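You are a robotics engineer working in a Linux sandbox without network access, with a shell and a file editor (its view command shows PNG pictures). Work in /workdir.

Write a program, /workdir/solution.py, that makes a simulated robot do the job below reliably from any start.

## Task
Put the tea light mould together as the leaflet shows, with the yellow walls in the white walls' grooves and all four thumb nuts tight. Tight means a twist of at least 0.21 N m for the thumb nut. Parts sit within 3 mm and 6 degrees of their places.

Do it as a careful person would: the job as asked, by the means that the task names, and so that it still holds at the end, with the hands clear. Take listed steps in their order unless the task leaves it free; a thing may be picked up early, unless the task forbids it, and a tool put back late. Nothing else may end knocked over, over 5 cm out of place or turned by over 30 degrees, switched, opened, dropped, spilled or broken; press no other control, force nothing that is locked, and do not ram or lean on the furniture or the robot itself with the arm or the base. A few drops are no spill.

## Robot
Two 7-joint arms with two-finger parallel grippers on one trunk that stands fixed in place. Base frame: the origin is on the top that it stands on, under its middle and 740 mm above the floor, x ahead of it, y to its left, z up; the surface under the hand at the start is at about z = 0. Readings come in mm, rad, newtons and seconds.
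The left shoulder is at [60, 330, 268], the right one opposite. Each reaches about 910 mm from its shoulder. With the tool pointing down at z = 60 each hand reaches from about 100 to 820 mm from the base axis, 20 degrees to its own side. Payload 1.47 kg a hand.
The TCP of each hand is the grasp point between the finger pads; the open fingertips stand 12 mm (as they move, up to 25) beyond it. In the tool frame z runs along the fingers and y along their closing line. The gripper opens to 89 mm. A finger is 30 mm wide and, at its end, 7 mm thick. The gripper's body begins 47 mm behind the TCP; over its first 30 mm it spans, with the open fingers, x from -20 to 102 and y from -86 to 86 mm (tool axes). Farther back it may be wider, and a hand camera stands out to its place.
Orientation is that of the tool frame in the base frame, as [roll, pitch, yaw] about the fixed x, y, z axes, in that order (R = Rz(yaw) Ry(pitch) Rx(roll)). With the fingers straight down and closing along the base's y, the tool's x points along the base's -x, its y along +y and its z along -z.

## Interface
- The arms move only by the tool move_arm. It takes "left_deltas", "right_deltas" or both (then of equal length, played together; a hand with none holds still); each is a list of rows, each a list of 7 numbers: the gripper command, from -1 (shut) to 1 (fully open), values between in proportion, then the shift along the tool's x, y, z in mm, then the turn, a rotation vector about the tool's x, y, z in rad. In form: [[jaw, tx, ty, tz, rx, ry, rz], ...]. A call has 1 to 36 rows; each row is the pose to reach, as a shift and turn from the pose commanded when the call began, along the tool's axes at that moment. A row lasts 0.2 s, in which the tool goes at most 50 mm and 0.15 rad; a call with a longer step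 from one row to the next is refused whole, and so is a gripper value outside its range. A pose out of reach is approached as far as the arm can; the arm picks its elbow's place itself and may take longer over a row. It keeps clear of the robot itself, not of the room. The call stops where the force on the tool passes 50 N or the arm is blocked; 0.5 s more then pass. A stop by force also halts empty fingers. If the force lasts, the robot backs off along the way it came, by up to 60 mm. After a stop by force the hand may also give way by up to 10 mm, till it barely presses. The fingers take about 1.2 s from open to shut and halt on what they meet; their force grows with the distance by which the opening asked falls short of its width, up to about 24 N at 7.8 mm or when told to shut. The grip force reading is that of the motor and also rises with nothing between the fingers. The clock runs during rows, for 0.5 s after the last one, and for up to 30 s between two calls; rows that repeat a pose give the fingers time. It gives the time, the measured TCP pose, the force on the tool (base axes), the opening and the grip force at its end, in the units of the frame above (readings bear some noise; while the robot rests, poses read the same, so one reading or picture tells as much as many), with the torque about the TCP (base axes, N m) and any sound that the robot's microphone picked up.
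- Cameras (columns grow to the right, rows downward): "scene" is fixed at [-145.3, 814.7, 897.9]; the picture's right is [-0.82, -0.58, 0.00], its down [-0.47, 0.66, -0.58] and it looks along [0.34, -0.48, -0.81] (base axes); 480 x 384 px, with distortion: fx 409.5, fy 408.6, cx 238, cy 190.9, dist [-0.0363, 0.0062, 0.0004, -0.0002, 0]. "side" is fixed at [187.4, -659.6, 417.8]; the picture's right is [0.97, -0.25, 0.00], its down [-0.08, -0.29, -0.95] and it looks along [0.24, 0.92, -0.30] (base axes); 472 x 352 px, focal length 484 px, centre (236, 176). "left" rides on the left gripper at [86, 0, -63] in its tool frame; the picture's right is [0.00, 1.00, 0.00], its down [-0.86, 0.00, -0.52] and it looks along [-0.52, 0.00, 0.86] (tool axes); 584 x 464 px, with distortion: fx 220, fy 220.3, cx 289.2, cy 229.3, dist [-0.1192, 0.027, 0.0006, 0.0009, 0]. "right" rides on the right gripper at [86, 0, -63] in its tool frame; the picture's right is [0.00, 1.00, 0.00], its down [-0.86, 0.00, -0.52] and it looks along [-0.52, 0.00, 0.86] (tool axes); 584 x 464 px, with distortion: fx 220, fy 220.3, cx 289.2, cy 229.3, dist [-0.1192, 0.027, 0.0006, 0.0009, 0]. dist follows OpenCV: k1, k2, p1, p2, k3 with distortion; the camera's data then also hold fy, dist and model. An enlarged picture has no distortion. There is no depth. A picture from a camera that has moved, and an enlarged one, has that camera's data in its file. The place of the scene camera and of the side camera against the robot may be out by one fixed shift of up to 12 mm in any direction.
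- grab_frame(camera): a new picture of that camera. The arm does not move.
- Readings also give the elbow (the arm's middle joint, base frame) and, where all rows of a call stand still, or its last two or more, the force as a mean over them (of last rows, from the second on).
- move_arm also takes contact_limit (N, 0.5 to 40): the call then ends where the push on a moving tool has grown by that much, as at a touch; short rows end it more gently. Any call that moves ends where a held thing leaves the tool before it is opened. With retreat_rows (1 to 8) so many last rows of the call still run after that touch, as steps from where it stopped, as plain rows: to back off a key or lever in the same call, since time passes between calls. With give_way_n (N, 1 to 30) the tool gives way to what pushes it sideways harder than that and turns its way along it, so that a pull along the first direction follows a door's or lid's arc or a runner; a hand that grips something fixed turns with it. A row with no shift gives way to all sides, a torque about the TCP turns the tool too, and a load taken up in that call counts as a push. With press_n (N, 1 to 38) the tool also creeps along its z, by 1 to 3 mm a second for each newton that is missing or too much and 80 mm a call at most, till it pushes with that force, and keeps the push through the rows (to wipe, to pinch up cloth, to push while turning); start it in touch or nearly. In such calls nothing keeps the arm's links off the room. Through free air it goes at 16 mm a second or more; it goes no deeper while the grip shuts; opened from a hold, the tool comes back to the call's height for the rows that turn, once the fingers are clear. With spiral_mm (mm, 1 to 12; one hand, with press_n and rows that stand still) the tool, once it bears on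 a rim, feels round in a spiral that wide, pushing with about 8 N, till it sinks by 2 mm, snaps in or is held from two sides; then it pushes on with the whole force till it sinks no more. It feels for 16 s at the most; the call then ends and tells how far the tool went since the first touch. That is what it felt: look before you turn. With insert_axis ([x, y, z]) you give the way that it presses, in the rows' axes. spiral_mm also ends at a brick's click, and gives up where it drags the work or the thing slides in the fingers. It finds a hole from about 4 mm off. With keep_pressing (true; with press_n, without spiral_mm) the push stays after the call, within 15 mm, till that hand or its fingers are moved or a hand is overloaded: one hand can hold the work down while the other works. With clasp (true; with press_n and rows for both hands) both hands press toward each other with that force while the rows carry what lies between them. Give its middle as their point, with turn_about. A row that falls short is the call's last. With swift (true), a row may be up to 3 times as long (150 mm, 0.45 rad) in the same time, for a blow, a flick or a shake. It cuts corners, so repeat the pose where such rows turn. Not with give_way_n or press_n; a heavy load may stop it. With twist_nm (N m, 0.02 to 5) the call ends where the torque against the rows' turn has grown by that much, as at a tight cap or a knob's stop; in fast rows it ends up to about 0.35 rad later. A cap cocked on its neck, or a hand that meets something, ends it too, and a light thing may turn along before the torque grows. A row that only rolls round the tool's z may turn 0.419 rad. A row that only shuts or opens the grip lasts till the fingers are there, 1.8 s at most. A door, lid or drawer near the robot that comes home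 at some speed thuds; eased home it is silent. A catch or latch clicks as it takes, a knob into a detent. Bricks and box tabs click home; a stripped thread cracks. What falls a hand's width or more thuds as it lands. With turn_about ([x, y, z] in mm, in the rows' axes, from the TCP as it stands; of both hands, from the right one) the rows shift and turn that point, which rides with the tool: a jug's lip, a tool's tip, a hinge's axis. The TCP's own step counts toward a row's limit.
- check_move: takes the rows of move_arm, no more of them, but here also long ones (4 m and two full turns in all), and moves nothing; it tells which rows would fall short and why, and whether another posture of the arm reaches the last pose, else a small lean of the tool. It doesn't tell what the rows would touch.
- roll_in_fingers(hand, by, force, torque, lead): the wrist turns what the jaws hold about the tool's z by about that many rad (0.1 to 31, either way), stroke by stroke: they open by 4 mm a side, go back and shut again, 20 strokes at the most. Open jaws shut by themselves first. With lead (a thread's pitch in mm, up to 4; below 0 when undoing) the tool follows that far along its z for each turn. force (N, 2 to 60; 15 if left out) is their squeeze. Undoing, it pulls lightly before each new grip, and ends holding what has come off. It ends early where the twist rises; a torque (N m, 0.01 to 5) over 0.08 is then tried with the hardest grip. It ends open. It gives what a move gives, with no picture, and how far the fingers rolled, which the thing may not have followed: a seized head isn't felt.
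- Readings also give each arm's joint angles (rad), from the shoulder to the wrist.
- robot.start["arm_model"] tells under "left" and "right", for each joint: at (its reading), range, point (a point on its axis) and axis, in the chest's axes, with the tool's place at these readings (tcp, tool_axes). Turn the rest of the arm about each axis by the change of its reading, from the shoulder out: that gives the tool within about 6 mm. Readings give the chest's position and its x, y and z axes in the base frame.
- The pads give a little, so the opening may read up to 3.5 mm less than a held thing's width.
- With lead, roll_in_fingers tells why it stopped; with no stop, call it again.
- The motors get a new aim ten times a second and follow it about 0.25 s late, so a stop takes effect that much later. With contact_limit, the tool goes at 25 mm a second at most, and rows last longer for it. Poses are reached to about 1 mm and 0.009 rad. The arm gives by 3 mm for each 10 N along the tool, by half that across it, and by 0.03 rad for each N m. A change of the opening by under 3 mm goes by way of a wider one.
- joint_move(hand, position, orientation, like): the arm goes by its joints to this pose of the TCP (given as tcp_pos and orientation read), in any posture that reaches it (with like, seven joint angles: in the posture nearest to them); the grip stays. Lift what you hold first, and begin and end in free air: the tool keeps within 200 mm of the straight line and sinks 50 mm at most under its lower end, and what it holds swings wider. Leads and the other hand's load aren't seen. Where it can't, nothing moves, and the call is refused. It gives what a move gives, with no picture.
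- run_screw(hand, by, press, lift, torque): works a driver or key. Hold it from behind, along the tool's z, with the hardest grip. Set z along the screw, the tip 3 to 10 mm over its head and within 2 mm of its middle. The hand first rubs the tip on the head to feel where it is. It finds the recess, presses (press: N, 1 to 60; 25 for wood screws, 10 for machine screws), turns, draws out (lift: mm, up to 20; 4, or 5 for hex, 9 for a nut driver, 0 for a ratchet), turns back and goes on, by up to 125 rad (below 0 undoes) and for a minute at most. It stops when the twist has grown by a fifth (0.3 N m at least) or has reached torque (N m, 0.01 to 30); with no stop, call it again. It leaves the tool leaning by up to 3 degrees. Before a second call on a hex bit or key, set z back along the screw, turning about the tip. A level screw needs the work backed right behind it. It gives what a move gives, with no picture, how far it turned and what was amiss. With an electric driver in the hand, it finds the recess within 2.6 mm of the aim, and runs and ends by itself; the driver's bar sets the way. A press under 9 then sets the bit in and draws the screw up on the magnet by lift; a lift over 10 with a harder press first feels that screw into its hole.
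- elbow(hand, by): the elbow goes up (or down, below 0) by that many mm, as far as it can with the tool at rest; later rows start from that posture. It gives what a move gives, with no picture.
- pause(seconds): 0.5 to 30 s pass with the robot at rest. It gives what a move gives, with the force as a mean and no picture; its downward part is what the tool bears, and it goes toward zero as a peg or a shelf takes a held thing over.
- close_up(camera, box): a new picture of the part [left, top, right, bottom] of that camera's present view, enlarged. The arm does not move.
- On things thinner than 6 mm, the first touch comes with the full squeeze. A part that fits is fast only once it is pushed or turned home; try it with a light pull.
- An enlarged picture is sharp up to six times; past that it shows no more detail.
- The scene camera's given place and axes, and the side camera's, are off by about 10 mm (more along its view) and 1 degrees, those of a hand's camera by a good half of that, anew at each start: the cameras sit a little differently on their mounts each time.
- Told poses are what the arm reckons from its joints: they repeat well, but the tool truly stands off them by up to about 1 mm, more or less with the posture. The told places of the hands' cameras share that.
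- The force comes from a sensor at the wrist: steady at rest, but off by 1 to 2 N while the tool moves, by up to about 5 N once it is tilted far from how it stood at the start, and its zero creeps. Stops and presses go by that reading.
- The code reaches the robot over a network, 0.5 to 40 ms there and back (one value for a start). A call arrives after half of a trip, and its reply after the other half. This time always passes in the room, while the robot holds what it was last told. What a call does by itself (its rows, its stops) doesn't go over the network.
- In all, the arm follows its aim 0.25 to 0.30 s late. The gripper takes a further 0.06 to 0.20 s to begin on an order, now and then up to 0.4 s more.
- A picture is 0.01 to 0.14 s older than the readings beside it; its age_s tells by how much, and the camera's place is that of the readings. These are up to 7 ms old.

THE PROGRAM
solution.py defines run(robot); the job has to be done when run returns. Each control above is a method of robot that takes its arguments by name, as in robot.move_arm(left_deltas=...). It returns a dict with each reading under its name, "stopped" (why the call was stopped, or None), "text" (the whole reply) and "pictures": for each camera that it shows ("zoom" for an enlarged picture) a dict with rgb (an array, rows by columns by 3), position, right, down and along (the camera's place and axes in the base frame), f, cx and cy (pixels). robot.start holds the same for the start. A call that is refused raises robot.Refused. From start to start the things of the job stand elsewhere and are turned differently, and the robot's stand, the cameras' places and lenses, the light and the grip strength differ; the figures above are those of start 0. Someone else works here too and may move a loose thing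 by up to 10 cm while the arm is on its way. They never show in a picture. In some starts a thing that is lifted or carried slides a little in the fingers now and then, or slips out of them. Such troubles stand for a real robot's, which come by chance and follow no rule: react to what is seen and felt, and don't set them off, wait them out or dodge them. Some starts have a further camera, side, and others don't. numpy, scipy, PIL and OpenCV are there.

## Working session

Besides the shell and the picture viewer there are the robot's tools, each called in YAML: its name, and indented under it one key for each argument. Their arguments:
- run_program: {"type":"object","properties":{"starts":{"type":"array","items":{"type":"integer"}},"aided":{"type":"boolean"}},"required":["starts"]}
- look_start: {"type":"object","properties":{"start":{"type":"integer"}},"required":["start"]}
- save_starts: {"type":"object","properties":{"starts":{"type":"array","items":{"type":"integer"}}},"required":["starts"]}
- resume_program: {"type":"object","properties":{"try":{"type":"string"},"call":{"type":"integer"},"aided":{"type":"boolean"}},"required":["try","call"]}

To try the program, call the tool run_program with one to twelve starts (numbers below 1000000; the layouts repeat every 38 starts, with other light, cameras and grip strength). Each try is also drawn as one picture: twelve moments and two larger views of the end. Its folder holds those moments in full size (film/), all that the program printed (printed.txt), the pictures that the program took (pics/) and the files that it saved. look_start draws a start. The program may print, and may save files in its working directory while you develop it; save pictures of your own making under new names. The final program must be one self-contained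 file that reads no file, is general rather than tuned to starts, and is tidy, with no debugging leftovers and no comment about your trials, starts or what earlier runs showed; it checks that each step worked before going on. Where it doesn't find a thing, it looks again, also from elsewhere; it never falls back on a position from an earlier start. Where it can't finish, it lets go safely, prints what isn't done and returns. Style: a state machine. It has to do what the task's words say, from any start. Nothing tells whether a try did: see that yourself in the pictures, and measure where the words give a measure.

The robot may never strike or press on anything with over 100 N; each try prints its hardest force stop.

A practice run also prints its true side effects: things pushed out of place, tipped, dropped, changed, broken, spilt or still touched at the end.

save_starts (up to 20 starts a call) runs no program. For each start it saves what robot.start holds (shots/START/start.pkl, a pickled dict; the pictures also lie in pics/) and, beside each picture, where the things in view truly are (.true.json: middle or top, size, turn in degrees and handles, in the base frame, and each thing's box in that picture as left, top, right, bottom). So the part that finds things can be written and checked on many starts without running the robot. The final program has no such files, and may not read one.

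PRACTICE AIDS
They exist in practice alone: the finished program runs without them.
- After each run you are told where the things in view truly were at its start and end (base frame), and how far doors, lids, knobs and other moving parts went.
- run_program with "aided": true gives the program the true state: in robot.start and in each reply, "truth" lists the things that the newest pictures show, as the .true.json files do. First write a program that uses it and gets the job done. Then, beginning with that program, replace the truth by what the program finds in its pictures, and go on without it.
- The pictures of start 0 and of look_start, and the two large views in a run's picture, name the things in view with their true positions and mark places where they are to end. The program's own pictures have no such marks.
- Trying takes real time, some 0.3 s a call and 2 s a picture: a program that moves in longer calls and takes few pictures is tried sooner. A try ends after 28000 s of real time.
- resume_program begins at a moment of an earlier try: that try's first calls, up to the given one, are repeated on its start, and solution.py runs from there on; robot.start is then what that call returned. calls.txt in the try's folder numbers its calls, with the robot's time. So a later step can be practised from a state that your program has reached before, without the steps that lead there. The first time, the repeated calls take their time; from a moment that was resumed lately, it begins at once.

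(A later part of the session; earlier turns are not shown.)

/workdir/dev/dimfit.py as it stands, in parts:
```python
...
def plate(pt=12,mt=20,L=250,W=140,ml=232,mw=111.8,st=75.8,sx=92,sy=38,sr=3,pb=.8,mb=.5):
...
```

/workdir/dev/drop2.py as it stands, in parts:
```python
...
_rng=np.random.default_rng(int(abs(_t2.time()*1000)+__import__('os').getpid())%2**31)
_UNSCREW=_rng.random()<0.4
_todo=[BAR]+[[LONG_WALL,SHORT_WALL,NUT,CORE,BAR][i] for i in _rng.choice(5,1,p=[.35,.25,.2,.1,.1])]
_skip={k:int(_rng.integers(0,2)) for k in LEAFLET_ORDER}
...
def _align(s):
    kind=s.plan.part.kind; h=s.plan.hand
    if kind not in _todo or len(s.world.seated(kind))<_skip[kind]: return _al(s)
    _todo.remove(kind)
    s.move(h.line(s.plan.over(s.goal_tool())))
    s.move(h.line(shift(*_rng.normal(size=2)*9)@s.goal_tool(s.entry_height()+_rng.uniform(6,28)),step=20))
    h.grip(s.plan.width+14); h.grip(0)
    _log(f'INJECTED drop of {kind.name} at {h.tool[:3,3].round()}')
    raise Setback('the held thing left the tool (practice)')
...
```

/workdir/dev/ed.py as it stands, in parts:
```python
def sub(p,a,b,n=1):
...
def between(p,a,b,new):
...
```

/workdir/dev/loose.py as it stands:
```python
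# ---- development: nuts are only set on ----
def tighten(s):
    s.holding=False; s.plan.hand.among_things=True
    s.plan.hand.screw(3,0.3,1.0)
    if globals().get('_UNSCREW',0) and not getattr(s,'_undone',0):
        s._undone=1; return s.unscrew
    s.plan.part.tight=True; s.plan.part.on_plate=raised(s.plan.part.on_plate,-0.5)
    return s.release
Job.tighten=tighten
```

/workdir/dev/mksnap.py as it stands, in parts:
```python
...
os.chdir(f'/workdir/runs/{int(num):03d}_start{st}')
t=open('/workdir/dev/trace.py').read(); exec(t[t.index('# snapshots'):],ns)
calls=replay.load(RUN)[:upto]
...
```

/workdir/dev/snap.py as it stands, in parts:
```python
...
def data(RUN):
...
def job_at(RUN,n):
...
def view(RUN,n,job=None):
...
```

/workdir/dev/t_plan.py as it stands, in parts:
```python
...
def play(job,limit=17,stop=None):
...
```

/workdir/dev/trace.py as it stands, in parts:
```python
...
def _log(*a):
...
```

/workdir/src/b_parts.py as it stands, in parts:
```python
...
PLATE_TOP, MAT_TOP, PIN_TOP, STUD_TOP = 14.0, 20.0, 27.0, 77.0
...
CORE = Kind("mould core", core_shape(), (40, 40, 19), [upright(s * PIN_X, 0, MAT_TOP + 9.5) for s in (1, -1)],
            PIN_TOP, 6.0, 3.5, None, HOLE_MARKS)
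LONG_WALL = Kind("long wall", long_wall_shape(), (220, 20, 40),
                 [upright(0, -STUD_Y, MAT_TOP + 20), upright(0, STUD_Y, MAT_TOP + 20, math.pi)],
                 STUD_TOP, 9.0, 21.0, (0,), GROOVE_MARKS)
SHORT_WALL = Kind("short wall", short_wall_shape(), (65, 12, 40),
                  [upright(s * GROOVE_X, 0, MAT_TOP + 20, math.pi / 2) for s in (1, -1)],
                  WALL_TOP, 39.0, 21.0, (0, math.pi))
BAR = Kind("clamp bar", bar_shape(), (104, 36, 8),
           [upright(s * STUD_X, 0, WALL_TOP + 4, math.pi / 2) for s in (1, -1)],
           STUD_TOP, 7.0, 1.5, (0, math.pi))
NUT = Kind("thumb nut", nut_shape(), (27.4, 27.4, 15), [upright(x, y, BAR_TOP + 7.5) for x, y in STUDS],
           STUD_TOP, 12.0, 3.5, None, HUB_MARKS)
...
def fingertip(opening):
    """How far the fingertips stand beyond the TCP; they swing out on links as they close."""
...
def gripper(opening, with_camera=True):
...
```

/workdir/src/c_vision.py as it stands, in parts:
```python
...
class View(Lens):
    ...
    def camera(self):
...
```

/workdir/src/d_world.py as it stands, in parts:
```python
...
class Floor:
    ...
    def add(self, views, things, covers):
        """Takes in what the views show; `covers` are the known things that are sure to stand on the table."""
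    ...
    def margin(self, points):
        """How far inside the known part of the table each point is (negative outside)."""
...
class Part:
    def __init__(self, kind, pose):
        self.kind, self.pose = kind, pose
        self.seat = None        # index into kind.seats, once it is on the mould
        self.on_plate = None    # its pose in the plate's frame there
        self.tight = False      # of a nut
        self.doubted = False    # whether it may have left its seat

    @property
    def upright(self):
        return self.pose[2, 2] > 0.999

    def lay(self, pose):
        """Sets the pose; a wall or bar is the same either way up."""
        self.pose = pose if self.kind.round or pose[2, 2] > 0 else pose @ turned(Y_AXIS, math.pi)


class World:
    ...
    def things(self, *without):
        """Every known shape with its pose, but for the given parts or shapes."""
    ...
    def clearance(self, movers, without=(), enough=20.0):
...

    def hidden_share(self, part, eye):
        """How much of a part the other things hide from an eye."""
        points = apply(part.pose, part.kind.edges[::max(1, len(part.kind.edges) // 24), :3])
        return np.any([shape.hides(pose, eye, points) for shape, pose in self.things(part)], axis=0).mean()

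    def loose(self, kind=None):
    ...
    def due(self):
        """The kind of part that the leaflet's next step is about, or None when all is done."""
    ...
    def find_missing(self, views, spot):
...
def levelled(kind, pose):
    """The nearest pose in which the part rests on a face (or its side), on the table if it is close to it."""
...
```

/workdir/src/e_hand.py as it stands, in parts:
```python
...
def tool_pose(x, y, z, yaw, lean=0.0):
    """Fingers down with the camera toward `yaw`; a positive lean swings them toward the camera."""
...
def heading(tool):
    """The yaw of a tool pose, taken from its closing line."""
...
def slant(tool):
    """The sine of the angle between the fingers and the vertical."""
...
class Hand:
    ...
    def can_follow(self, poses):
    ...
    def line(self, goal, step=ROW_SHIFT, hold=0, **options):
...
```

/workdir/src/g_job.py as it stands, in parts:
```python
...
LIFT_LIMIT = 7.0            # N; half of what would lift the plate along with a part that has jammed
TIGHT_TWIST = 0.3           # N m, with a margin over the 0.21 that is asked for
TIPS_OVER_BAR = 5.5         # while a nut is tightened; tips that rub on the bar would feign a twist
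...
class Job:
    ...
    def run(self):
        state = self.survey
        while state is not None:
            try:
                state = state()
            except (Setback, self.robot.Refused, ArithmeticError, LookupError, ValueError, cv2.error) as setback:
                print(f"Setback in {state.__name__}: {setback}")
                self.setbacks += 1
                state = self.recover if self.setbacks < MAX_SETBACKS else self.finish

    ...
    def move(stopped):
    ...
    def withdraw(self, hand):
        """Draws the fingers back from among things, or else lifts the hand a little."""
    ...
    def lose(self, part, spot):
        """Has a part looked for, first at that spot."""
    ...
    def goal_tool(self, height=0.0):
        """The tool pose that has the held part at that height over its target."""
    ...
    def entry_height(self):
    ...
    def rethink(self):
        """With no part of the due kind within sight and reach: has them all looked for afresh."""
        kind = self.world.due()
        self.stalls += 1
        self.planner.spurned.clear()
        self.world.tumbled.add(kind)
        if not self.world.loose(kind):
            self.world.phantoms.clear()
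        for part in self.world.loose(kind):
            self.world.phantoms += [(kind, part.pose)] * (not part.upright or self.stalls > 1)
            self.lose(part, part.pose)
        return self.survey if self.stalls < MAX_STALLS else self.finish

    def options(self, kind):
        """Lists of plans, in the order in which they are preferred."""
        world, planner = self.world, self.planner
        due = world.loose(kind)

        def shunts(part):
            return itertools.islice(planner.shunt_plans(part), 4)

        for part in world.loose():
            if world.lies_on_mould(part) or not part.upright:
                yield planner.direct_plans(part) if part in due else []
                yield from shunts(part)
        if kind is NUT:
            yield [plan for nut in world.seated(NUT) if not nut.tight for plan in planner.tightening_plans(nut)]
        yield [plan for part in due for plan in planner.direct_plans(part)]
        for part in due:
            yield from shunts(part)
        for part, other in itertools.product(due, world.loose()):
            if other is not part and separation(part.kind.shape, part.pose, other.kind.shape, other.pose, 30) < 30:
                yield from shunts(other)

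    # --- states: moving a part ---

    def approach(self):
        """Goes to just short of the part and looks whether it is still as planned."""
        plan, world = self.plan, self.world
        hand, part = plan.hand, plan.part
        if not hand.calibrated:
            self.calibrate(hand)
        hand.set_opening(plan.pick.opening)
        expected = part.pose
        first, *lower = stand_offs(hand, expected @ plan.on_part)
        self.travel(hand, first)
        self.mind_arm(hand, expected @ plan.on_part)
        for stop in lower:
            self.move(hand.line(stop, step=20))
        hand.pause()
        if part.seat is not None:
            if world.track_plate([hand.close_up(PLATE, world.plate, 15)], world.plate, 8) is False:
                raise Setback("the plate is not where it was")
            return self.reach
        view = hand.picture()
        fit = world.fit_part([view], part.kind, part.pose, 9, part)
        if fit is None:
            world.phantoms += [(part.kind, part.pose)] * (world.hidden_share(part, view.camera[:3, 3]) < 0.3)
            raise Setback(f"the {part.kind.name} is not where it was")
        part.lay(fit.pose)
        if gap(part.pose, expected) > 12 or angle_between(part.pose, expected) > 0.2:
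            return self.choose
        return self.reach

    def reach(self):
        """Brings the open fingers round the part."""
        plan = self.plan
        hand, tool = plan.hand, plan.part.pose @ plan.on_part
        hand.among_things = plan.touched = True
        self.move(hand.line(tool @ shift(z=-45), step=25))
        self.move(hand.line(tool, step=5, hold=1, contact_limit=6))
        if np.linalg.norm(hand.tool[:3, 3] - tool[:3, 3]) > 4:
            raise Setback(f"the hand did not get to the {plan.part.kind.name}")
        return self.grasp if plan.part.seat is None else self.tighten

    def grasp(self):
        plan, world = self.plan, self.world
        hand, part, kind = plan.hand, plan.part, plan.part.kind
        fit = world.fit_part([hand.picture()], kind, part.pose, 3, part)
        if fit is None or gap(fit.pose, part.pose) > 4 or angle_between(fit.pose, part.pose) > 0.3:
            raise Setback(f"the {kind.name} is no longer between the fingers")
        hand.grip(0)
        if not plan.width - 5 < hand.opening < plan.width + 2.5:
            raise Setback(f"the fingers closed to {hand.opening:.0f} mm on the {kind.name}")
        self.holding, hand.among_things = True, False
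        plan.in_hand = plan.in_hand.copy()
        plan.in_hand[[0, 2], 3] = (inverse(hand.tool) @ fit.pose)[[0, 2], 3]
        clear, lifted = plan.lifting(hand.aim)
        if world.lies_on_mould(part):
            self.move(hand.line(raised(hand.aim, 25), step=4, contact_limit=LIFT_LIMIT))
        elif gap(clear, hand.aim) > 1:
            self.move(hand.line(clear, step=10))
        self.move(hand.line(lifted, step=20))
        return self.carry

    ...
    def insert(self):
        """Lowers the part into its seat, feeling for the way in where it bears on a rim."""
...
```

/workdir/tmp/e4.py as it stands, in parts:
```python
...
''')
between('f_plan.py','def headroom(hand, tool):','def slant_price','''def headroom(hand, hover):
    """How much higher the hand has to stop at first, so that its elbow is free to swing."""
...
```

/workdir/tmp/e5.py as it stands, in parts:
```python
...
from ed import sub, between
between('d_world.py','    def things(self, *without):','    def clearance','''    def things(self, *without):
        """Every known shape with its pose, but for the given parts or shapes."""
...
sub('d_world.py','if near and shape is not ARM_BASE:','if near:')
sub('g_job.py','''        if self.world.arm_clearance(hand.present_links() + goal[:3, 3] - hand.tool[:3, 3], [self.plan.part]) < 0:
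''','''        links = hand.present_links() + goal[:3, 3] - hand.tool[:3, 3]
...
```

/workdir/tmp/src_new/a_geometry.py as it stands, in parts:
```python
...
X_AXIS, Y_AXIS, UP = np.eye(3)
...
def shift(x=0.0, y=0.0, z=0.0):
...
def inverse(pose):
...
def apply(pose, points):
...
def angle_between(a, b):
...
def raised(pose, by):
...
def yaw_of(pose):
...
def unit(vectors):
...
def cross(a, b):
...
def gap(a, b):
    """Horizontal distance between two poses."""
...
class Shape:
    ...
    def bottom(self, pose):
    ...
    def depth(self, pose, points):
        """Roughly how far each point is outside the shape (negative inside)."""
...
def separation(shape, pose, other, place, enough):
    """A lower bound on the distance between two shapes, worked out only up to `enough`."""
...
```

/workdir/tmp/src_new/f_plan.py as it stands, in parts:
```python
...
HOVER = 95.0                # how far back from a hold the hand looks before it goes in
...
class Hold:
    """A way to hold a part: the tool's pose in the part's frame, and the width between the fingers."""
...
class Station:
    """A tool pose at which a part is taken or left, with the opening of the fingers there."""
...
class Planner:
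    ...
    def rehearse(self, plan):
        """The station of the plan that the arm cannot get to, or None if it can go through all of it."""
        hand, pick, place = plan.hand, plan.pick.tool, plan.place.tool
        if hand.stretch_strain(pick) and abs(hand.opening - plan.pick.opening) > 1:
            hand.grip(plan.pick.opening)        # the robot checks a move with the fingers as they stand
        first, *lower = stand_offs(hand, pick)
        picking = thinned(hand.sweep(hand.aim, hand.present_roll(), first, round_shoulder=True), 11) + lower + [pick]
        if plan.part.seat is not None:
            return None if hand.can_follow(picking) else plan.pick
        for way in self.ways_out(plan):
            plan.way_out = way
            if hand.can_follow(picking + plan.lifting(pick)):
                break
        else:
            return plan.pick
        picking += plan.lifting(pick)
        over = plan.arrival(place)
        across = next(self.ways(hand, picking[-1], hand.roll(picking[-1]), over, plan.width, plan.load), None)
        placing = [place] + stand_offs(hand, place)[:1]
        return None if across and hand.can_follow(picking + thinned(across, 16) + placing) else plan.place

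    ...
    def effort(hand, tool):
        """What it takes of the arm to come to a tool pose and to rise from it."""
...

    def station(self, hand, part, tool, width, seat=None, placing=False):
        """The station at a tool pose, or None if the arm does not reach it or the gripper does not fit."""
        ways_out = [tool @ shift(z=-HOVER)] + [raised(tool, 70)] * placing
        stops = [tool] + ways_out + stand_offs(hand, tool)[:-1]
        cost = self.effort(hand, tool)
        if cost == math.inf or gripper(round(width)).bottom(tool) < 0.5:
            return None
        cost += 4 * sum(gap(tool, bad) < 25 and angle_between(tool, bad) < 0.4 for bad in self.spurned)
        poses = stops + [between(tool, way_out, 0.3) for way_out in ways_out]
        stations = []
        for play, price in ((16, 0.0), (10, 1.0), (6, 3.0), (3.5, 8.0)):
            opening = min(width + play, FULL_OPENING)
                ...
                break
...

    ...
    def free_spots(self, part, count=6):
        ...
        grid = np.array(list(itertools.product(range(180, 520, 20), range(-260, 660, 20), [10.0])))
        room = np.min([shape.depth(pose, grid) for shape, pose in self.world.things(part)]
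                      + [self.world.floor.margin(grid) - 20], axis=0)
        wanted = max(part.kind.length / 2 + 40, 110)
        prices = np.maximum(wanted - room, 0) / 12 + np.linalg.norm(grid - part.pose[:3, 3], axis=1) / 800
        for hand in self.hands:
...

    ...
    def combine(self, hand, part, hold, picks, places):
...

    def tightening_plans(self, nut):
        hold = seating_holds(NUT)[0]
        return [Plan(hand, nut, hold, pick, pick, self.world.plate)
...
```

View /workdir/tmp/a.png

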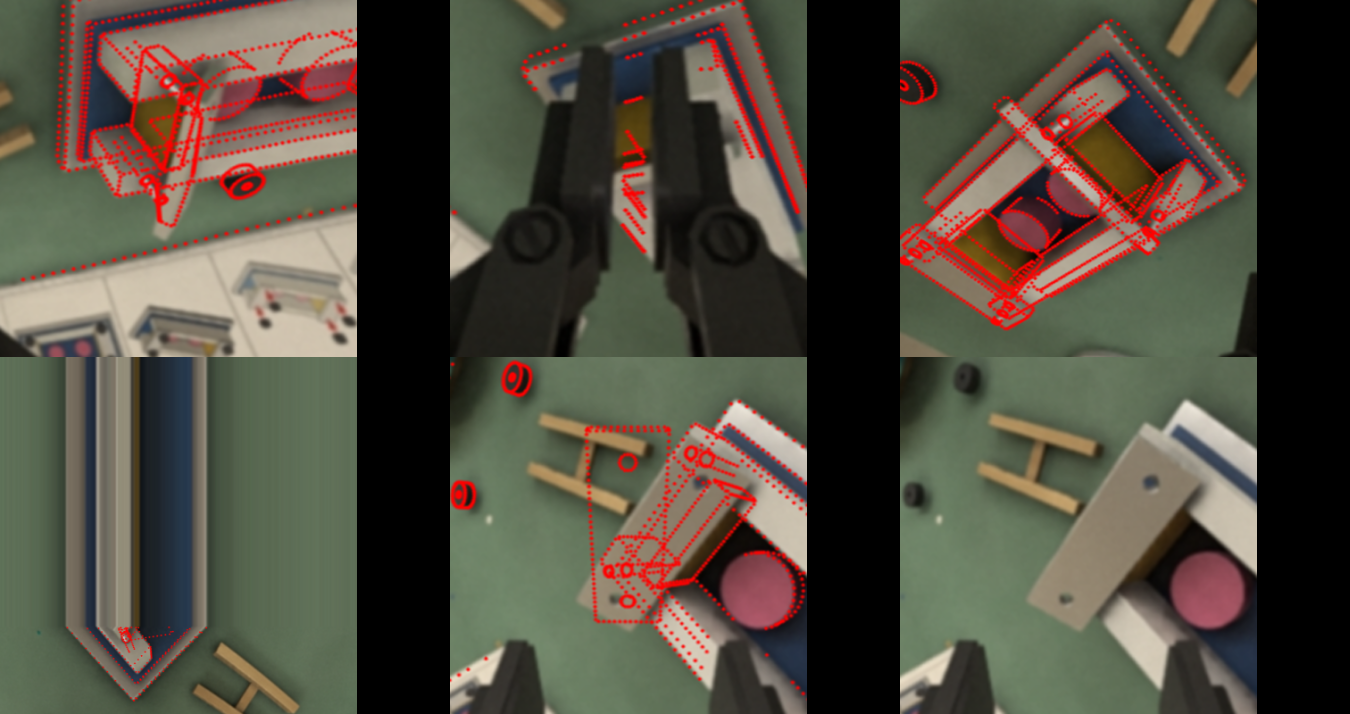

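```bash
cd /workdir && rm -rf tmp/src_037 && cp -r src tmp/src_037 && python3 - <<'E'
import sys; sys.path.insert(0,'dev')
from ed import *
sub('g_job.py','''            world.phantoms += [(part.kind, part.pose)] * (world.hidden_share(part, view.camera[:3, 3]) < 0.3)
''','''            if world.hidden_share(part, view.camera[:3, 3]) < 0.3:
                world.phantoms.append((part.kind, part.pose))
''')
sub('g_job.py','''            self.world.phantoms += [(kind, part.pose)] * (not part.upright or self.stalls > 1)
''','''            if not part.upright or self.stalls > 1:
                self.world.phantoms.append((kind, part.pose))
''')
sub('g_job.py','''            except (Setback, self.robot.Refused, ArithmeticError, LookupError, ValueError, cv2.error) as setback:
''','''            except Exception as setback:        # whatever it is, the hand may be holding something
''')
# world
sub('d_world.py','''    def hidden_share(self, part, eye):
''','''    def room_round(self, points, part):
        """How far each point is from everything but that part, the table's edge included."""
        return np.min([shape.depth(pose, points) for shape, pose in self.things(part)]
                      + [self.floor.margin(points) - 20], axis=0)

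    def hidden_share(self, part, eye):
''')
sub('f_plan.py','''        room = np.min([shape.depth(pose, grid) for shape, pose in self.world.things(part)]
                      + [self.world.floor.margin(grid) - 20], axis=0)
        wanted = max(part.kind.length / 2 + 40, 110)
''','''        room, wanted = self.world.room_round(grid, part), max(part.kind.length / 2 + 40, 110)
''')
sub('f_plan.py','''        if plan.part.seat is not None:
            return None if hand.can_follow(picking) else plan.pick
''','''        if plan.part.seat is not None:
            return None if hand.can_follow(picking) else plan.pick
        if plan.shoves:
            return None if hand.can_follow(picking + [place, place @ shift(z=-HOVER)]) else plan.pick
''')
sub('f_plan.py','''    @property
    def load(self):
''','''    @property
    def shoves(self):
        """Whether shut fingers push the part along the table, instead of carrying it."""
        return self.width == 0

    @property
    def load(self):
''')
sub('f_plan.py','''    def tightening_plans(self, nut):
''','''    def slides(self, part, way):
        """How far a part can slide that way to where it has more room, with the price of each distance."""
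        world, shape = self.world, part.kind.shape

        def cramp(pose):
            return np.mean(25 - np.minimum(world.room_round(apply(pose, shape.skin), part), 25))

        needed, before = world.clearance([(shape, part.pose)], [part], 2.0) - 0.8, cramp(part.pose)
        for far in range(10, 250, 10):
            pose = shift(*far * way) @ part.pose
            if world.clearance([(shape, pose)], [part], 2.0) < needed:
                break
            if far % 30 == 0 and cramp(pose) < before - 1.5:
                yield far, 2 * cramp(pose) + far / 60

    def shoving_plans(self, part):
        """Plans that slide a part along the table, away from what leaves the fingers no room to take it."""
        corners, fingers, plans = apply(part.pose, part.kind.shape.corners), gripper(0), []
        if part.kind.round or corners[:, 2].min() > 4:
            return plans
        length = unit(part.pose[:3, 0] * (1, 1, 0))
        for way in (length, -length, cross(UP, length), cross(length, UP)):
            slides = list(self.slides(part, way))
            levels = [level + 1.5 for level in (0, PLATE_TOP, MAT_TOP) if level + 6 < corners[:, 2].max()]
            for level, side, hand in itertools.product(levels, (1, -1), self.hands) if slides else ():
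                tool = tool_pose(*part.pose[:2, 3], level + fingertip(0), math.atan2(side * way[0], -side * way[1]))
                while separation(fingers, tool, part.kind.shape, part.pose, 5.0) < 5:
                    tool = shift(*-2 * way) @ tool
                hold = Hold(inverse(part.pose) @ tool, 0, level / 10)
                for far, price in slides:
                    stops = [shift(*by * way) @ tool for by in np.linspace(0, far + 5, 2 + far // 15)]
                    efforts = [self.effort(hand, stop) for stop in (tool, stops[-1])]
                    if (sum(efforts) == math.inf
                            or self.world.clearance([(fingers, stop) for stop in stops], [part], 2.0) < 1.5):
                        break
                    pick = Station(tool, 0, efforts[0] + self.disfavour(tool))
                    plans += self.combine(hand, part, hold, [pick], [Station(stops[-1], 0, efforts[1] + price)])
        return plans

    def tightening_plans(self, nut):
''')
sub('f_plan.py','''        cost += 4 * sum(gap(tool, bad) < 25 and angle_between(tool, bad) < 0.4 for bad in self.spurned)
''','''        cost += self.disfavour(tool)
''')
sub('f_plan.py','''    def station(self, hand, part, tool, width, seat=None, placing=False):
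''','''    def disfavour(self, tool):
        return 4 * sum(gap(tool, bad) < 25 and angle_between(tool, bad) < 0.4 for bad in self.spurned)

    def station(self, hand, part, tool, width, seat=None, placing=False):
''')
sub('g_job.py','''                yield from shunts(other)

''','''                yield from shunts(other)
        yield from map(planner.shoving_plans, due)

''')
sub('g_job.py','''        return self.grasp if plan.part.seat is None else self.tighten
''','''        return self.tighten if plan.part.seat is not None else self.shove if plan.shoves else self.grasp

    def shove(self):
        """Slides the part along before the shut fingers, and has it looked for where it should have got to."""
        plan, hand = self.plan, self.plan.hand
        start = hand.aim
        stopped = hand.line(shift(*plan.place.tool[:3, 3] - plan.pick.tool[:3, 3]) @ start, step=5, contact_limit=7)
        plan.part.pose = shift(*hand.aim[:3, 3] - start[:3, 3]) @ plan.part.pose
        self.move(hand.line(between(hand.aim, start, min(1.0, 4 / max(gap(hand.aim, start), 1.0)))))
        self.move(stopped)
        self.withdraw(hand)
        self.world.tumbled.add(plan.part.kind)
        self.lose(plan.part, plan.part.pose)
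        return self.choose
''')
E
cat > dev/t_shove.py <<'E'
import sys,time; sys.path.insert(0,'/workdir/dev')
from snap import *
from t_plan import play
def prep(RUN,n,fix=None):
    j=job_at(RUN,n); w=j.world; j.make_way_for=lambda h:None
    for h in j.hands: h.can_follow=lambda p:True; h.grip=lambda o:None
    x,y=np.meshgrid(np.arange(-80,760,6.),np.arange(-860,900,6.))
    w.floor.margins=np.minimum(np.minimum(x+60,690-x),np.minimum(640-y,y+600)).astype(np.float32); w.bounds=np.array([760,1000.])
    return j
if __name__=='__main__':
  for RUN,n in (('37:80',276),('37:81',None),('37:85',None),('37:94',None)):
    sn=data(RUN)[1]
    lo={'37:81':320,'37:85':306,'37:94':446}.get(RUN,n)
    n=min(sn,key=lambda m:abs(m-lo))
    j=prep(RUN,n); w=j.world
    print(RUN,n,w.due().name,[(p.kind.name,p.pose[:3,3].round()) for p in w.loose(w.due())],'plate',w.plate[:2,3].round(),round(yaw_of(w.plate),2))
    for p in w.loose(w.due()):
        t=time.time(); pl=sorted(j.planner.shoving_plans(p),key=lambda p:p.cost); print(' ',len(pl),round(time.time()-t,1),'s')
        for q in pl[:4]: print('   ',q.hand.name,round(q.cost,1),q.pick.tool[:3,3].round(),q.place.tool[:3,3].round(),round(heading(q.pick.tool),2))
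        if pl:
            q=pl[0]; p.pose=levelled(p.kind,shift(*(q.place.tool[:3,3]-q.pick.tool[:3,3])*(1-5/gap(q.pick.tool,q.place.tool)))@p.pose); p.pose=raised(p.pose,-p.kind.shape.bottom(p.pose))
    print('  then',play(j,3))
E
python3 dev/t_shove.py
```

```text
37:80 276 long wall [] plate [331. 273.] 1.57
  then NONE:long wall[]
37:81 320 clamp bar [] plate [329. 274.] 1.83
  then NONE:clamp bar[]
37:85 306 clamp bar [] plate [290.  80.] 0.02
  then NONE:clamp bar[]
37:94 446 clamp bar [('clamp bar', array([315., -83.,   4.]))] plate [330.  65.] 1.58
  18 0.5 s
    left 3.0 [387. -79.  26.] [232. -89.  26.] -1.51
    left 3.5 [387. -79.  26.] [202. -91.  26.] -1.51
    right 3.5 [387. -79.  26.] [232. -89.  26.] -1.51
    left 3.9 [387. -79.  26.] [262. -87.  26.] -1.51
  then r1 l1 l1
```

```bash
cd /workdir && python3 - <<'E'
import sys; sys.path.insert(0,'dev')
from snap import *
for RUN in ('37:80','37:81','37:85'):
    sn=data(RUN)[1]
    for n in sorted(sn):
        ps=[(k,p[:3,3].round()) for k,p,seat,on in sn[n]['parts'] if seat is None and k==('LONG_WALL' if RUN=='37:80' else 'BAR')]
        if 195<n<345 and ps: print(RUN,n,ps)
E
```

```text
37:80 228 [('LONG_WALL', array([247., 271.,  18.]))]
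37:80 231 [('LONG_WALL', array([247., 271.,  18.]))]
37:80 238 [('LONG_WALL', array([247., 271.,  18.]))]
37:80 243 [('LONG_WALL', array([247., 271.,  18.]))]
37:81 197 [('BAR', array([316., -20.,  16.])), ('BAR', array([271.,  38.,  16.]))]
37:81 201 [('BAR', array([316., -20.,  16.])), ('BAR', array([271.,  38.,  16.]))]
37:81 205 [('BAR', array([316., -20.,  16.])), ('BAR', array([271.,  38.,  16.]))]
37:81 212 [('BAR', array([316., -20.,  16.])), ('BAR', array([271.,  38.,  16.]))]
37:81 215 [('BAR', array([316., -20.,  16.])), ('BAR', array([271.,  38.,  16.]))]
37:81 223 [('BAR', array([316., -20.,  16.])), ('BAR', array([271.,  38.,  16.]))]
37:81 228 [('BAR', array([316., -20.,  16.])), ('BAR', array([271.,  38.,  16.]))]
37:81 236 [('BAR', array([316., -20.,  16.])), ('BAR', array([271.,  38.,  16.]))]
37:81 239 [('BAR', array([316., -20.,  16.])), ('BAR', array([271.,  38.,  16.]))]
37:81 246 [('BAR', array([316., -20.,  16.])), ('BAR', array([271.,  38.,  16.]))]
37:81 250 [('BAR', array([316., -20.,  16.])), ('BAR', array([271.,  38.,  16.]))]
37:81 255 [('BAR', array([316., -20.,  16.])), ('BAR', array([271.,  38.,  16.]))]
37:81 263 [('BAR', array([316., -20.,  16.])), ('BAR', array([271.,  38.,  16.]))]
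37:81 266 [('BAR', array([316., -20.,  16.])), ('BAR', array([270.,  38.,  16.]))]
37:81 273 [('BAR', array([316., -20.,  16.])), ('BAR', array([352., 186., 109.]))]
37:81 277 [('BAR', array([316., -20.,  16.])), ('BAR', array([352., 185.,  89.]))]
37:81 282 [('BAR', array([316., -20.,  16.]))]
37:81 289 [('BAR', array([316., -20.,  16.]))]
37:81 292 [('BAR', array([316., -21.,  16.]))]
37:85 197 [('BAR', array([ 147., -167.,   16.])), ('BAR', array([ 135., -241.,   16.]))]
37:85 200 [('BAR', array([ 147., -167.,   16.])), ('BAR', array([ 135., -241.,   16.]))]
37:85 207 [('BAR', array([ 147., -167.,   16.])), ('BAR', array([ 135., -241.,   16.]))]
37:85 211 [('BAR', array([ 147., -167.,   16.])), ('BAR', array([ 135., -241.,   16.]))]
37:85 216 [('BAR', array([ 147., -167.,   16.])), ('BAR', array([ 135., -241.,   16.]))]
37:85 223 [('BAR', array([ 147., -167.,   16.])), ('BAR', array([ 135., -241.,   16.]))]
37:85 226 [('BAR', array([ 147., -168.,   16.])), ('BAR', array([ 135., -241.,   16.]))]
37:85 233 [('BAR', array([198.,  79., 109.])), ('BAR', array([ 135., -241.,   16.]))]
37:85 237 [('BAR', array([199.,  79.,  88.])), ('BAR', array([ 135., -241.,   16.]))]
37:85 242 [('BAR', array([ 135., -241.,   16.]))]
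37:85 251 [('BAR', array([ 135., -241.,   16.]))]
37:85 255 [('BAR', array([ 135., -241.,   16.]))]
37:85 259 [('BAR', array([ 135., -241.,   16.]))]
37:85 263 [('BAR', array([ 135., -241.,   16.]))]
37:85 267 [('BAR', array([ 135., -241.,   16.]))]
37:85 273 [('BAR', array([ 135., -241.,   16.]))]
37:85 276 [('BAR', array([ 135., -242.,   16.]))]
37:85 327 [('BAR', array([437.,  92.,   4.]))]
37:85 331 [('BAR', array([437.,  92.,   4.]))]
37:85 335 [('BAR', array([437.,  92.,   4.]))]
37:85 339 [('BAR', array([437.,  92.,   4.]))]
```

```bash
cd /workdir && python3 - <<'E'
import sys; sys.path.insert(0,'dev')
from t_shove import *
for RUN,xy,kind in (('37:80',(247,271),'LONG_WALL'),('37:81',(294,414),'BAR'),('37:85',(437,92),'BAR'),('37:94',(315,-84),'BAR')):
    sn=data(RUN)[1]
    ns=[n for n in sorted(sn) if any(k==kind and np.linalg.norm(p[:2,3]-xy)<4 for k,p,seat,on in sn[n]['parts'])]
    if not ns:
        n=320; j=prep(RUN,n); w=j.world; w.tumbled.add(BAR); vs=[view(RUN,m,j) for m in sorted(sn) if 300<m<=320][-4:]
        w.find_missing(vs,shift(*xy))
    else: n=ns[-1] if RUN=='37:80' else ns[0]; j=prep(RUN,n); w=j.world
    print(RUN,n,w.due().name,[(p.kind.name,p.pose[:3,3].round(),round(yaw_of(p.pose),2)) for p in w.loose(w.due())],'plate',w.plate[:2,3].round(),round(yaw_of(w.plate),2))
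    for p in w.loose(w.due()):
        t=time.time(); pl=sorted(j.planner.shoving_plans(p),key=lambda p:p.cost); print(' ',len(pl),round(time.time()-t,1),'s')
        for q in pl[:4]: print('   ',q.hand.name,round(q.cost,1),q.pick.tool[:3,3].round(),q.place.tool[:3,3].round(),round(heading(q.pick.tool),2))
        if pl:
            q=pl[0]; p.pose=levelled(p.kind,shift(*(q.place.tool[:3,3]-q.pick.tool[:3,3])*(1-5/gap(q.pick.tool,q.place.tool)))@p.pose); p.pose=raised(p.pose,-p.kind.shape.bottom(p.pose))
    print('  then',play(j,4))
E
```

```text
37:80 243 long wall [('long wall', array([247., 271.,  18.]), 1.58)] plate [331. 273.] 1.57
  42 1.2 s
    left 9.4 [283. 271.  46.] [248. 271.  46.] -1.56
    left 9.5 [283. 271.  46.] [248. 271.  46.] 1.58
    left 15.5 [248. 141.  40.] [247. 206.  40.] 0.01
    left 16.0 [248. 141.  46.] [247. 206.  46.] 0.01
  then [long l39/-0.52>1.05 w40 at500,-100] [long l13/1.05>-0.52 w20 at500,-100] l4 l3
37:81 346 clamp bar [('clamp bar', array([294., 414.,   4.]), 0.25)] plate [330. 273.] 1.83
  14 0.4 s
    left 11.1 [224. 396.  26.] [375. 434.  26.] 1.82
    left 11.2 [224. 396.  26.] [375. 434.  26.] -1.33
    left 12.9 [364. 431.  26.] [272. 408.  26.] 1.82
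    left 12.9 [364. 431.  26.] [272. 408.  26.] -1.33
  then l1 l1 l1 l1
37:85 327 clamp bar [('clamp bar', array([437.,  92.,   4.]), 1.58)] plate [290.  81.] 0.02
  2 0.3 s
    right 30.4 [438.  20.  26.] [437.  85.  26.] -3.14
    left 30.9 [438.  20.  26.] [437.  85.  26.] -3.14
  then NONE:clamp bar[array([437., 152.])]
37:94 292 clamp bar [('clamp bar', array([ 197., -262.,   16.]), 2.68), ('clamp bar', array([315., -84.,   4.]), 0.07)] plate [331.  65.] 1.57
  0 0.0 s
  18 0.5 s
    left 3.0 [387. -79.  26.] [232. -89.  26.] -1.51
    left 3.5 [387. -79.  26.] [202. -91.  26.] -1.51
    left 3.7 [387. -79.  26.] [262. -87.  26.] -1.51
    left 4.0 [387. -79.  26.] [172. -93.  26.] -1.51
  then [nut l32/1.18>-0.39 w27 at380,-200] [nut r9/-0.52>1.05 w27 at380,-200] r1 r10/-0.25
```

```bash
cd /workdir && python3 - <<'E'
import sys; sys.path.insert(0,'dev')
from t_shove import *
j=prep('37:85',327); w=j.world
for sh,p in w.things(): print([k for k,v in globals().items() if v is sh or getattr(v,'shape',None) is sh][:1],p[:3,3].round(),round(yaw_of(p),2))
p=w.loose(BAR)[0]
for way in (p.pose[:3,0],-p.pose[:3,0]): print(way,list(j.planner.slides(p,way)))
E
python3 dev/snap.py 37:85 327-339 4 400
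```

```text
['TRUNK'] [0. 0. 0.] 0.0
['ARM_BASE'] [ 60. 330.   0.] 0.0
['ARM_BASE'] [  60. -330.    0.] 0.0
['LEAFLET'] [460.  40.   0.] 0.01
['LEAFLET'] [ 487. -768.    0.] 0.0
['CLOCK'] [ 288. -499.    0.] -0.0
['BAR_REST'] [ 141. -204.    0.] -0.16
['PLATE'] [290.  81.   1.] 0.02
['CORE'] [324.  81.  31.] -0.5
['CORE'] [256.  80.  31.] -1.29
['LONG_WALL'] [289. 119.  41.] -3.12
['LONG_WALL'] [291.  43.  41.] 0.02
['SHORT_WALL'] [213.  79.  41.] -1.55
['SHORT_WALL'] [367.  82.  41.] -1.55
['BAR'] [198.  79.  65.] -1.55
['NUT'] [ 378. -135.    8.] 0.0
['NUT'] [ 395. -305.    8.] 0.0
['NUT'] [ 311. -263.    8.] 0.0
['NUT'] [ 415. -241.    8.] 0.0
['BAR'] [437.  92.   4.] 1.58
[-0.01  1.    0.  ] [(60, np.float64(29.512125753461802)), (90, np.float64(25.963248200380637)), (120, np.float64(21.525258981931472)), (150, np.float64(14.139493292176775)), (180, np.float64(10.813486982245713)), (210, np.float64(7.504724986295216)), (240, np.float64(4.0))]
[ 0.01 -1.   -0.  ] [(60, np.float64(32.3592477218788)), (90, np.float64(28.75155010336022)), (120, np.float64(25.023757565570428)), (150, np.float64(20.618872362895658)), (180, np.float64(20.12334655010677)), (210, np.float64(20.57297261679002)), (240, np.float64(17.327649160340776))]
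```

View /workdir/tmp/a.png

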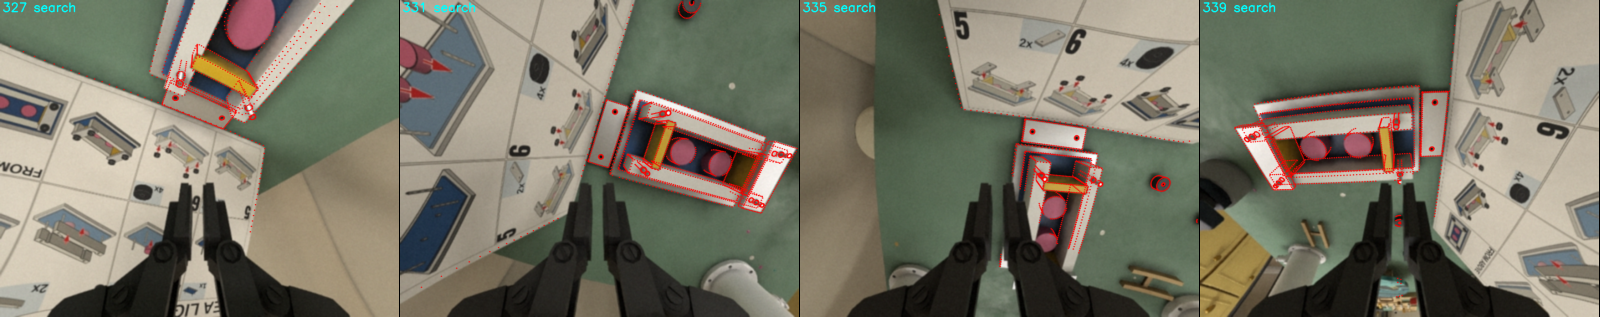

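```bash
cd /workdir && python3 - <<'E'
import sys; sys.path.insert(0,'dev')
from ed import *
between('f_plan.py','    def shoving_plans(self, part):','    def tightening_plans','''    @staticmethod
    def behind(part, way):
        """Tool poses with shut fingers just behind a part that is to slide that way: on the table or the plate."""
        top = apply(part.pose, part.kind.shape.corners)[:, 2].max()
        for level, side, lean in itertools.product((0, PLATE_TOP, MAT_TOP), (1, -1), (0.0, 0.12, -0.12)):
            tool = tool_pose(*part.pose[:2, 3], 0, math.atan2(side * way[0], -side * way[1]), lean)
            tool = tool @ shift(z=-fingertip(0))
            tool = raised(tool, level + 1.5 - gripper(0).bottom(tool))
            while separation(gripper(0), tool, part.kind.shape, part.pose, 5.0) < 5:
                tool = shift(*-2 * way) @ tool
            if level + 6 < top:
                yield tool

    def shoving_plans(self, part):
        """Plans that slide a part along the table, away from what leaves the fingers no room to take it."""
        plans, length = [], unit(part.pose[:3, 0] * (1, 1, 0))
        if part.kind.round or part.kind.shape.bottom(part.pose) > 4:
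            return plans
        for way in (length, -length, cross(UP, length), cross(length, UP)):
            slides = list(self.slides(part, way))
            for tool, hand in itertools.product(self.behind(part, way), self.hands) if slides else ():
                hold = Hold(inverse(part.pose) @ tool, 0, tool[2, 3] / 10 + 10 * slant(tool))
                pick = Station(tool, 0, self.effort(hand, tool) + self.disfavour(tool))
                for far, price in slides:
                    stops = [shift(*by * way) @ tool for by in np.linspace(0, far + 5, 2 + far // 15)]
                    place = Station(stops[-1], 0, self.effort(hand, stops[-1]) + price)
                    if (pick.cost + place.cost == math.inf
                            or self.world.clearance([(gripper(0), stop) for stop in stops], [part], 2.0) < 1.5):
                        break
                    plans += self.combine(hand, part, hold, [pick], [place])
        return plans

''')
E
cat > tmp/ts.py <<'E'
import sys; sys.path.insert(0,'dev')
from t_shove import *
for RUN,n in (('37:80',243),('37:81',346),('37:85',327),('37:94',446)):
    j=prep(RUN,n); w=j.world
    print(RUN,n,w.due().name,[(p.kind.name,p.pose[:3,3].round(),round(yaw_of(p.pose),2)) for p in w.loose(w.due())],'plate',w.plate[:2,3].round(),round(yaw_of(w.plate),2))
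    for p in w.loose(w.due()):
        t=time.time(); pl=sorted(j.planner.shoving_plans(p),key=lambda p:p.cost); print(' ',len(pl),round(time.time()-t,1),'s')
        for q in pl[:3]: print('   ',q.hand.name,round(q.cost,1),q.pick.tool[:3,3].round(),q.place.tool[:3,3].round(),round(heading(q.pick.tool),2),round(slant(q.pick.tool),2))
        if pl:
            q=pl[0]; p.pose=levelled(p.kind,shift(*(q.place.tool[:3,3]-q.pick.tool[:3,3])*(1-5/gap(q.pick.tool,q.place.tool)))@p.pose); p.pose=raised(p.pose,-p.kind.shape.bottom(p.pose))
    print('  then',play(j,3))
E
python3 tmp/ts.py; python3 dev/tr.py 37:85 | sed -n '/INJECTED drop of B/,+14p'; cat dev/trace.py
```

```text
37:80 243 long wall [('long wall', array([247., 271.,  18.]), 1.58)] plate [331. 273.] 1.57
  108 2.4 s
    left 11.1 [283. 269.  47.] [248. 268.  47.] -1.56 0.12
    left 11.3 [283. 269.  47.] [248. 268.  47.] 1.58 0.12
    left 11.8 [283. 271.  46.] [248. 271.  46.] -1.56 0.0
  then [long l39/-0.52>1.05 w40 at500,-100] [long l13/1.05>-0.52 w20 at500,-100] l4
37:81 346 clamp bar [('clamp bar', array([294., 414.,   4.]), 0.25)] plate [330. 273.] 1.83
  32 0.7 s
    left 13.4 [224. 399.  27.] [374. 437.  27.] 1.82 0.12
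    left 13.5 [224. 399.  27.] [374. 437.  27.] -1.33 0.12
    left 13.6 [224. 396.  26.] [375. 434.  26.] 1.82 0.0
  then l1 l1 l1
37:85 327 clamp bar [('clamp bar', array([437.,  92.,   4.]), 1.58)] plate [290.  81.] 0.02
  57 1.7 s
    left 11.8 [435.  20.  27.] [433. 265.  27.] -3.14 0.12
    left 11.9 [441.  20.  27.] [439. 265.  27.] -3.14 0.12
    right 13.7 [435.  20.  27.] [433. 265.  27.] -3.14 0.12
  then l2 r1 r1
37:94 446 clamp bar [('clamp bar', array([315., -83.,   4.]), 0.07)] plate [330.  65.] 1.58
  80 2.1 s
    left 5.4 [387. -79.  26.] [232. -89.  26.] -1.51 0.0
    left 5.9 [387. -79.  26.] [202. -91.  26.] -1.51 0.0
    right 6.0 [387. -79.  26.] [232. -89.  26.] -1.51 0.0
  then r1 l1 l1
INJECTED drop of B at [381.  83. 113.]
n287 t354 cpu9.7 search -> choose C#0(324,81,30) C#1(256,80,30) L#1(289,119,40) L#0(291,43,40) S#1(213,79,40) S#0(367,82,40) B#1(198,78,64) B(437,92,4) missing [0, 0, 0, 0, 0] scenery 3 rest 1
n306 t380 cpu5.5 choose -> rethink
n306 t380 cpu0.0 rethink -> survey
n306 t380 cpu5.6 survey -> choose  missing [0, 0, 0, 0, 0] scenery 3 rest 1
n322 t409 cpu1.3 search -> choose  missing [0, 0, 0, 0, 0] scenery 3 rest 1
n339 t434 cpu5.9 choose -> rethink
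n339 t434 cpu0.0 rethink -> survey
n339 t434 cpu5.5 survey -> choose  missing [0, 0, 0, 0, 0] scenery 3 rest 1
n355 t455 cpu1.4 search -> choose  missing [0, 0, 0, 0, 0] scenery 3 rest 1
n372 t481 cpu5.6 choose -> rethink
n372 t481 cpu0.0 rethink -> survey
n372 t481 cpu5.3 survey -> choose  missing [0, 0, 0, 1, 0] scenery 3 rest 1
n388 t501 cpu8.8 search -> choose  missing [0, 0, 0, 1, 0] scenery 3 rest 1
n405 t527 cpu7.8 search -> choose  missing [0, 0, 0, 1, 0] scenery 3 rest 1
# ---- development trace ----
import time as _t2
_tf=open('trace.txt','w')
def _log(*a):
    print(*a,file=_tf); _tf.flush()
_rd=Hand.read
def _read(s,reply):
    _rd(s,reply); Hand.t=reply.get('t',0)
Hand.read=_read; Hand.t=0
def _pp(p):
    return f"{p.kind.name}{'' if p.seat is None else '#%d'%p.seat}{'T' if p.tight else ''}({p.pose[0,3]:.0f},{p.pose[1,3]:.0f},{p.pose[2,3]:.0f}{'' if p.upright else ' up '+str(p.pose[2,:3].round(2))})"
def _wrap(name,f):
    def g(s):
        c=_t2.process_time(); n=getattr(s.robot,'n',0); t=Hand.t; res='EXC'
        try:
            nxt=f(s); res=nxt and nxt.__name__; return nxt
        except Exception as e:
            res='EXC '+repr(e)
            if not isinstance(e,Setback):
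                import traceback; _log(traceback.format_exc())
            raise
        finally:
            p=s.plan; ex=''
            if p is not None and name in('choose','reconsider'): ex=f"{p.hand.name} {_pp(p.part)} -> {p.place.seat} {p.place.tool[:3,3].round()} cost {p.cost:.1f} lean {math.atan2(p.pick.tool[2,0],-p.pick.tool[2,2]):.2f} open {p.pick.opening:.0f}"
            if name in('survey','search'): ex=' '.join(map(_pp,s.world.parts))+f" missing {[s.world.missing(k) for k in LEAFLET_ORDER]} scenery {len(s.world.scenery)} rest {len(s.world.rest)}"
            if name=='insert' and p is not None: ex=f"h {s.height_over_seat():.1f}"
            _log(f"n{n} t{t:.0f} cpu{_t2.process_time()-c:.1f} {name} -> {res} {ex}")
    g.__name__=name; return g
for _n in 'survey search choose rethink approach reach grasp carry set_down align insert tighten unscrew release verify recover reconsider finish'.split():
    setattr(Job,_n,_wrap(_n,getattr(Job,_n)))
# snapshots of the beliefs at each picture
import pickle as _p3
_sf=open('snap.pkl','wb'); _J=[]
_ji=Job.__init__
def _jinit(s,*a):
    _ji(s,*a); _J.append(s)
Job.__init__=_jinit
_vi=View.__init__
def _vinit(s,picture,hand):
    _vi(s,picture,hand)
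    if not _J: return
    j=_J[-1]; w=j.world; p=j.plan
    nm=lambda sh:[k for k,v in globals().items() if v is sh][0]
    import sys
    f=sys._getframe(); st=[]
    while f: st.append(f.f_code.co_name); f=f.f_back
    _p3.dump(dict(n=j.robot.n,stack=st,hand=hand.name,tool=s.tool,opening=hand.opening,mount=hand.mount,cal=hand.calibrated,plate=w.plate,
        scenery=[(nm(a),b) for a,b in w.scenery],rest=[(nm(a),b) for a,b in w.rest],
        parts=[(nm(q.kind),q.pose,q.seat,q.on_plate) for q in w.parts],part=w.parts.index(p.part) if p and p.part in w.parts else None,in_hand=p and p.in_hand,holding=j.holding),_sf); _sf.flush()
View.__init__=_vinit
```

```bash
cd /workdir && grep -c unscrew runs/037_*/trace.txt; grep -h "INJECTED" runs/037_*/trace.txt | head -30; grep -h -A3 unscrew runs/037_*/trace.txt | head -30; grep -n "_UNSCREW" runs/037_start80/solution.py
```

```text
runs/037_start80/trace.txt:0
runs/037_start81/trace.txt:0
runs/037_start83/trace.txt:0
runs/037_start84/trace.txt:0
runs/037_start85/trace.txt:0
runs/037_start86/trace.txt:0
runs/037_start87/trace.txt:0
runs/037_start89/trace.txt:0
runs/037_start90/trace.txt:0
runs/037_start92/trace.txt:0
runs/037_start93/trace.txt:0
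runs/037_start94/trace.txt:0
INJECTED drop of long wall at [290. 270. 142.]
INJECTED drop of short wall at [352. 203. 131.]
INJECTED drop of clamp bar at [305. 373. 127.]
INJECTED drop of long wall at [362.  39. 137.]
INJECTED drop of clamp bar at [330. 111. 122.]
INJECTED drop of clamp bar at [334.  86. 118.]
INJECTED drop of thumb nut at [288.  92. 114.]
INJECTED drop of clamp bar at [381.  83. 113.]
INJECTED drop of clamp bar at [314.  -2. 118.]
INJECTED drop of thumb nut at [271.  -4. 119.]
INJECTED drop of mould core at [372. 120.  77.]
INJECTED drop of clamp bar at [378. 170. 121.]
INJECTED drop of short wall at [324.  50. 114.]
INJECTED drop of clamp bar at [350.  28. 133.]
INJECTED drop of long wall at [352. 134. 144.]
INJECTED drop of clamp bar at [445. 102. 125.]
INJECTED drop of short wall at [300. 131. 127.]
INJECTED drop of clamp bar at [277. -67. 123.]
INJECTED drop of long wall at [215. 118. 150.]
INJECTED drop of clamp bar at [263.  20. 118.]
INJECTED drop of clamp bar at [311. -20. 132.]
2506:    if globals().get('_UNSCREW',0) and not getattr(s,'_undone',0):
2579:_UNSCREW=_rng.random()<0.4
```

```bash
cd /workdir && python3 - <<'E'
import sys; sys.path.insert(0,'dev')
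from ed import *
between('g_job.py','    def shove(self):','    def grasp(self):','''    def shove(self):
        """Slides the part along before the shut fingers, and has it looked for where it should have got to."""
        hand, part = self.plan.hand, self.plan.part
        start, way = hand.aim, self.plan.place.tool[:3, 3] - self.plan.pick.tool[:3, 3]
        stopped = hand.line(shift(*way) @ start, step=5, contact_limit=SHOVE_LIMIT)
        part.pose = shift(*hand.aim[:3, 3] - start[:3, 3]) @ part.pose
        self.move(hand.line(shift(*-4 * unit(way)) @ hand.aim) or stopped)
        self.withdraw(hand)
        self.world.tumbled.add(part.kind)
        self.lose(part, part.pose)
        return self.choose

''')
sub('g_job.py','''TIGHT_TWIST = 0.3 ''','''SHOVE_LIMIT = 7.0           # N; too little to move the mould
TIGHT_TWIST = 0.3 ''')
sub('/workdir/dev/trace.py',"approach reach grasp","approach reach shove grasp")
sub('/workdir/dev/drop2.py','_UNSCREW=_rng.random()<0.4','_UNSCREW=_rng.random()<0.7; _log("UNSCREW",_UNSCREW)')
sub('/workdir/dev/drop2.py','''    s.move(h.line(shift(*_rng.normal(size=2)*9)@s.goal_tool(s.entry_height()+_rng.uniform(6,28)),step=20))''',
'''    out=unit((s.world.plate@s.plan.target-s.world.plate)[:2,3])*_rng.uniform(10,26)*(kind in (BAR,LONG_WALL))
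    s.move(h.line(shift(*out+_rng.normal(size=2)*5)@s.goal_tool(s.entry_height()+_rng.uniform(6,20)),step=20))''')
sub('/workdir/dev/drop2.py','''_todo=[BAR]+[[LONG_WALL,SHORT_WALL,NUT,CORE,BAR][i] for i in _rng.choice(5,1,p=[.35,.25,.2,.1,.1])]''','''_todo=[BAR]+[LONG_WALL]*int(_rng.random()<0.4)''')
E
grep -n "trace.txt" -A3 dev/tr.py | head; python3 dev/build.py dev/rec.py dev/loose.py dev/trace.py dev/abort.py dev/drop2.py
```

```text
5:for l in open(f'/workdir/runs/{int(r):03d}_start{st}/trace.txt'):
6-    l=l.rstrip(); m=re.match(r'n(\d+) ',l)
7-    if m and not a<=int(m.group(1))<=b: continue
8-    if plain.search(l): continue
2674 lines
```

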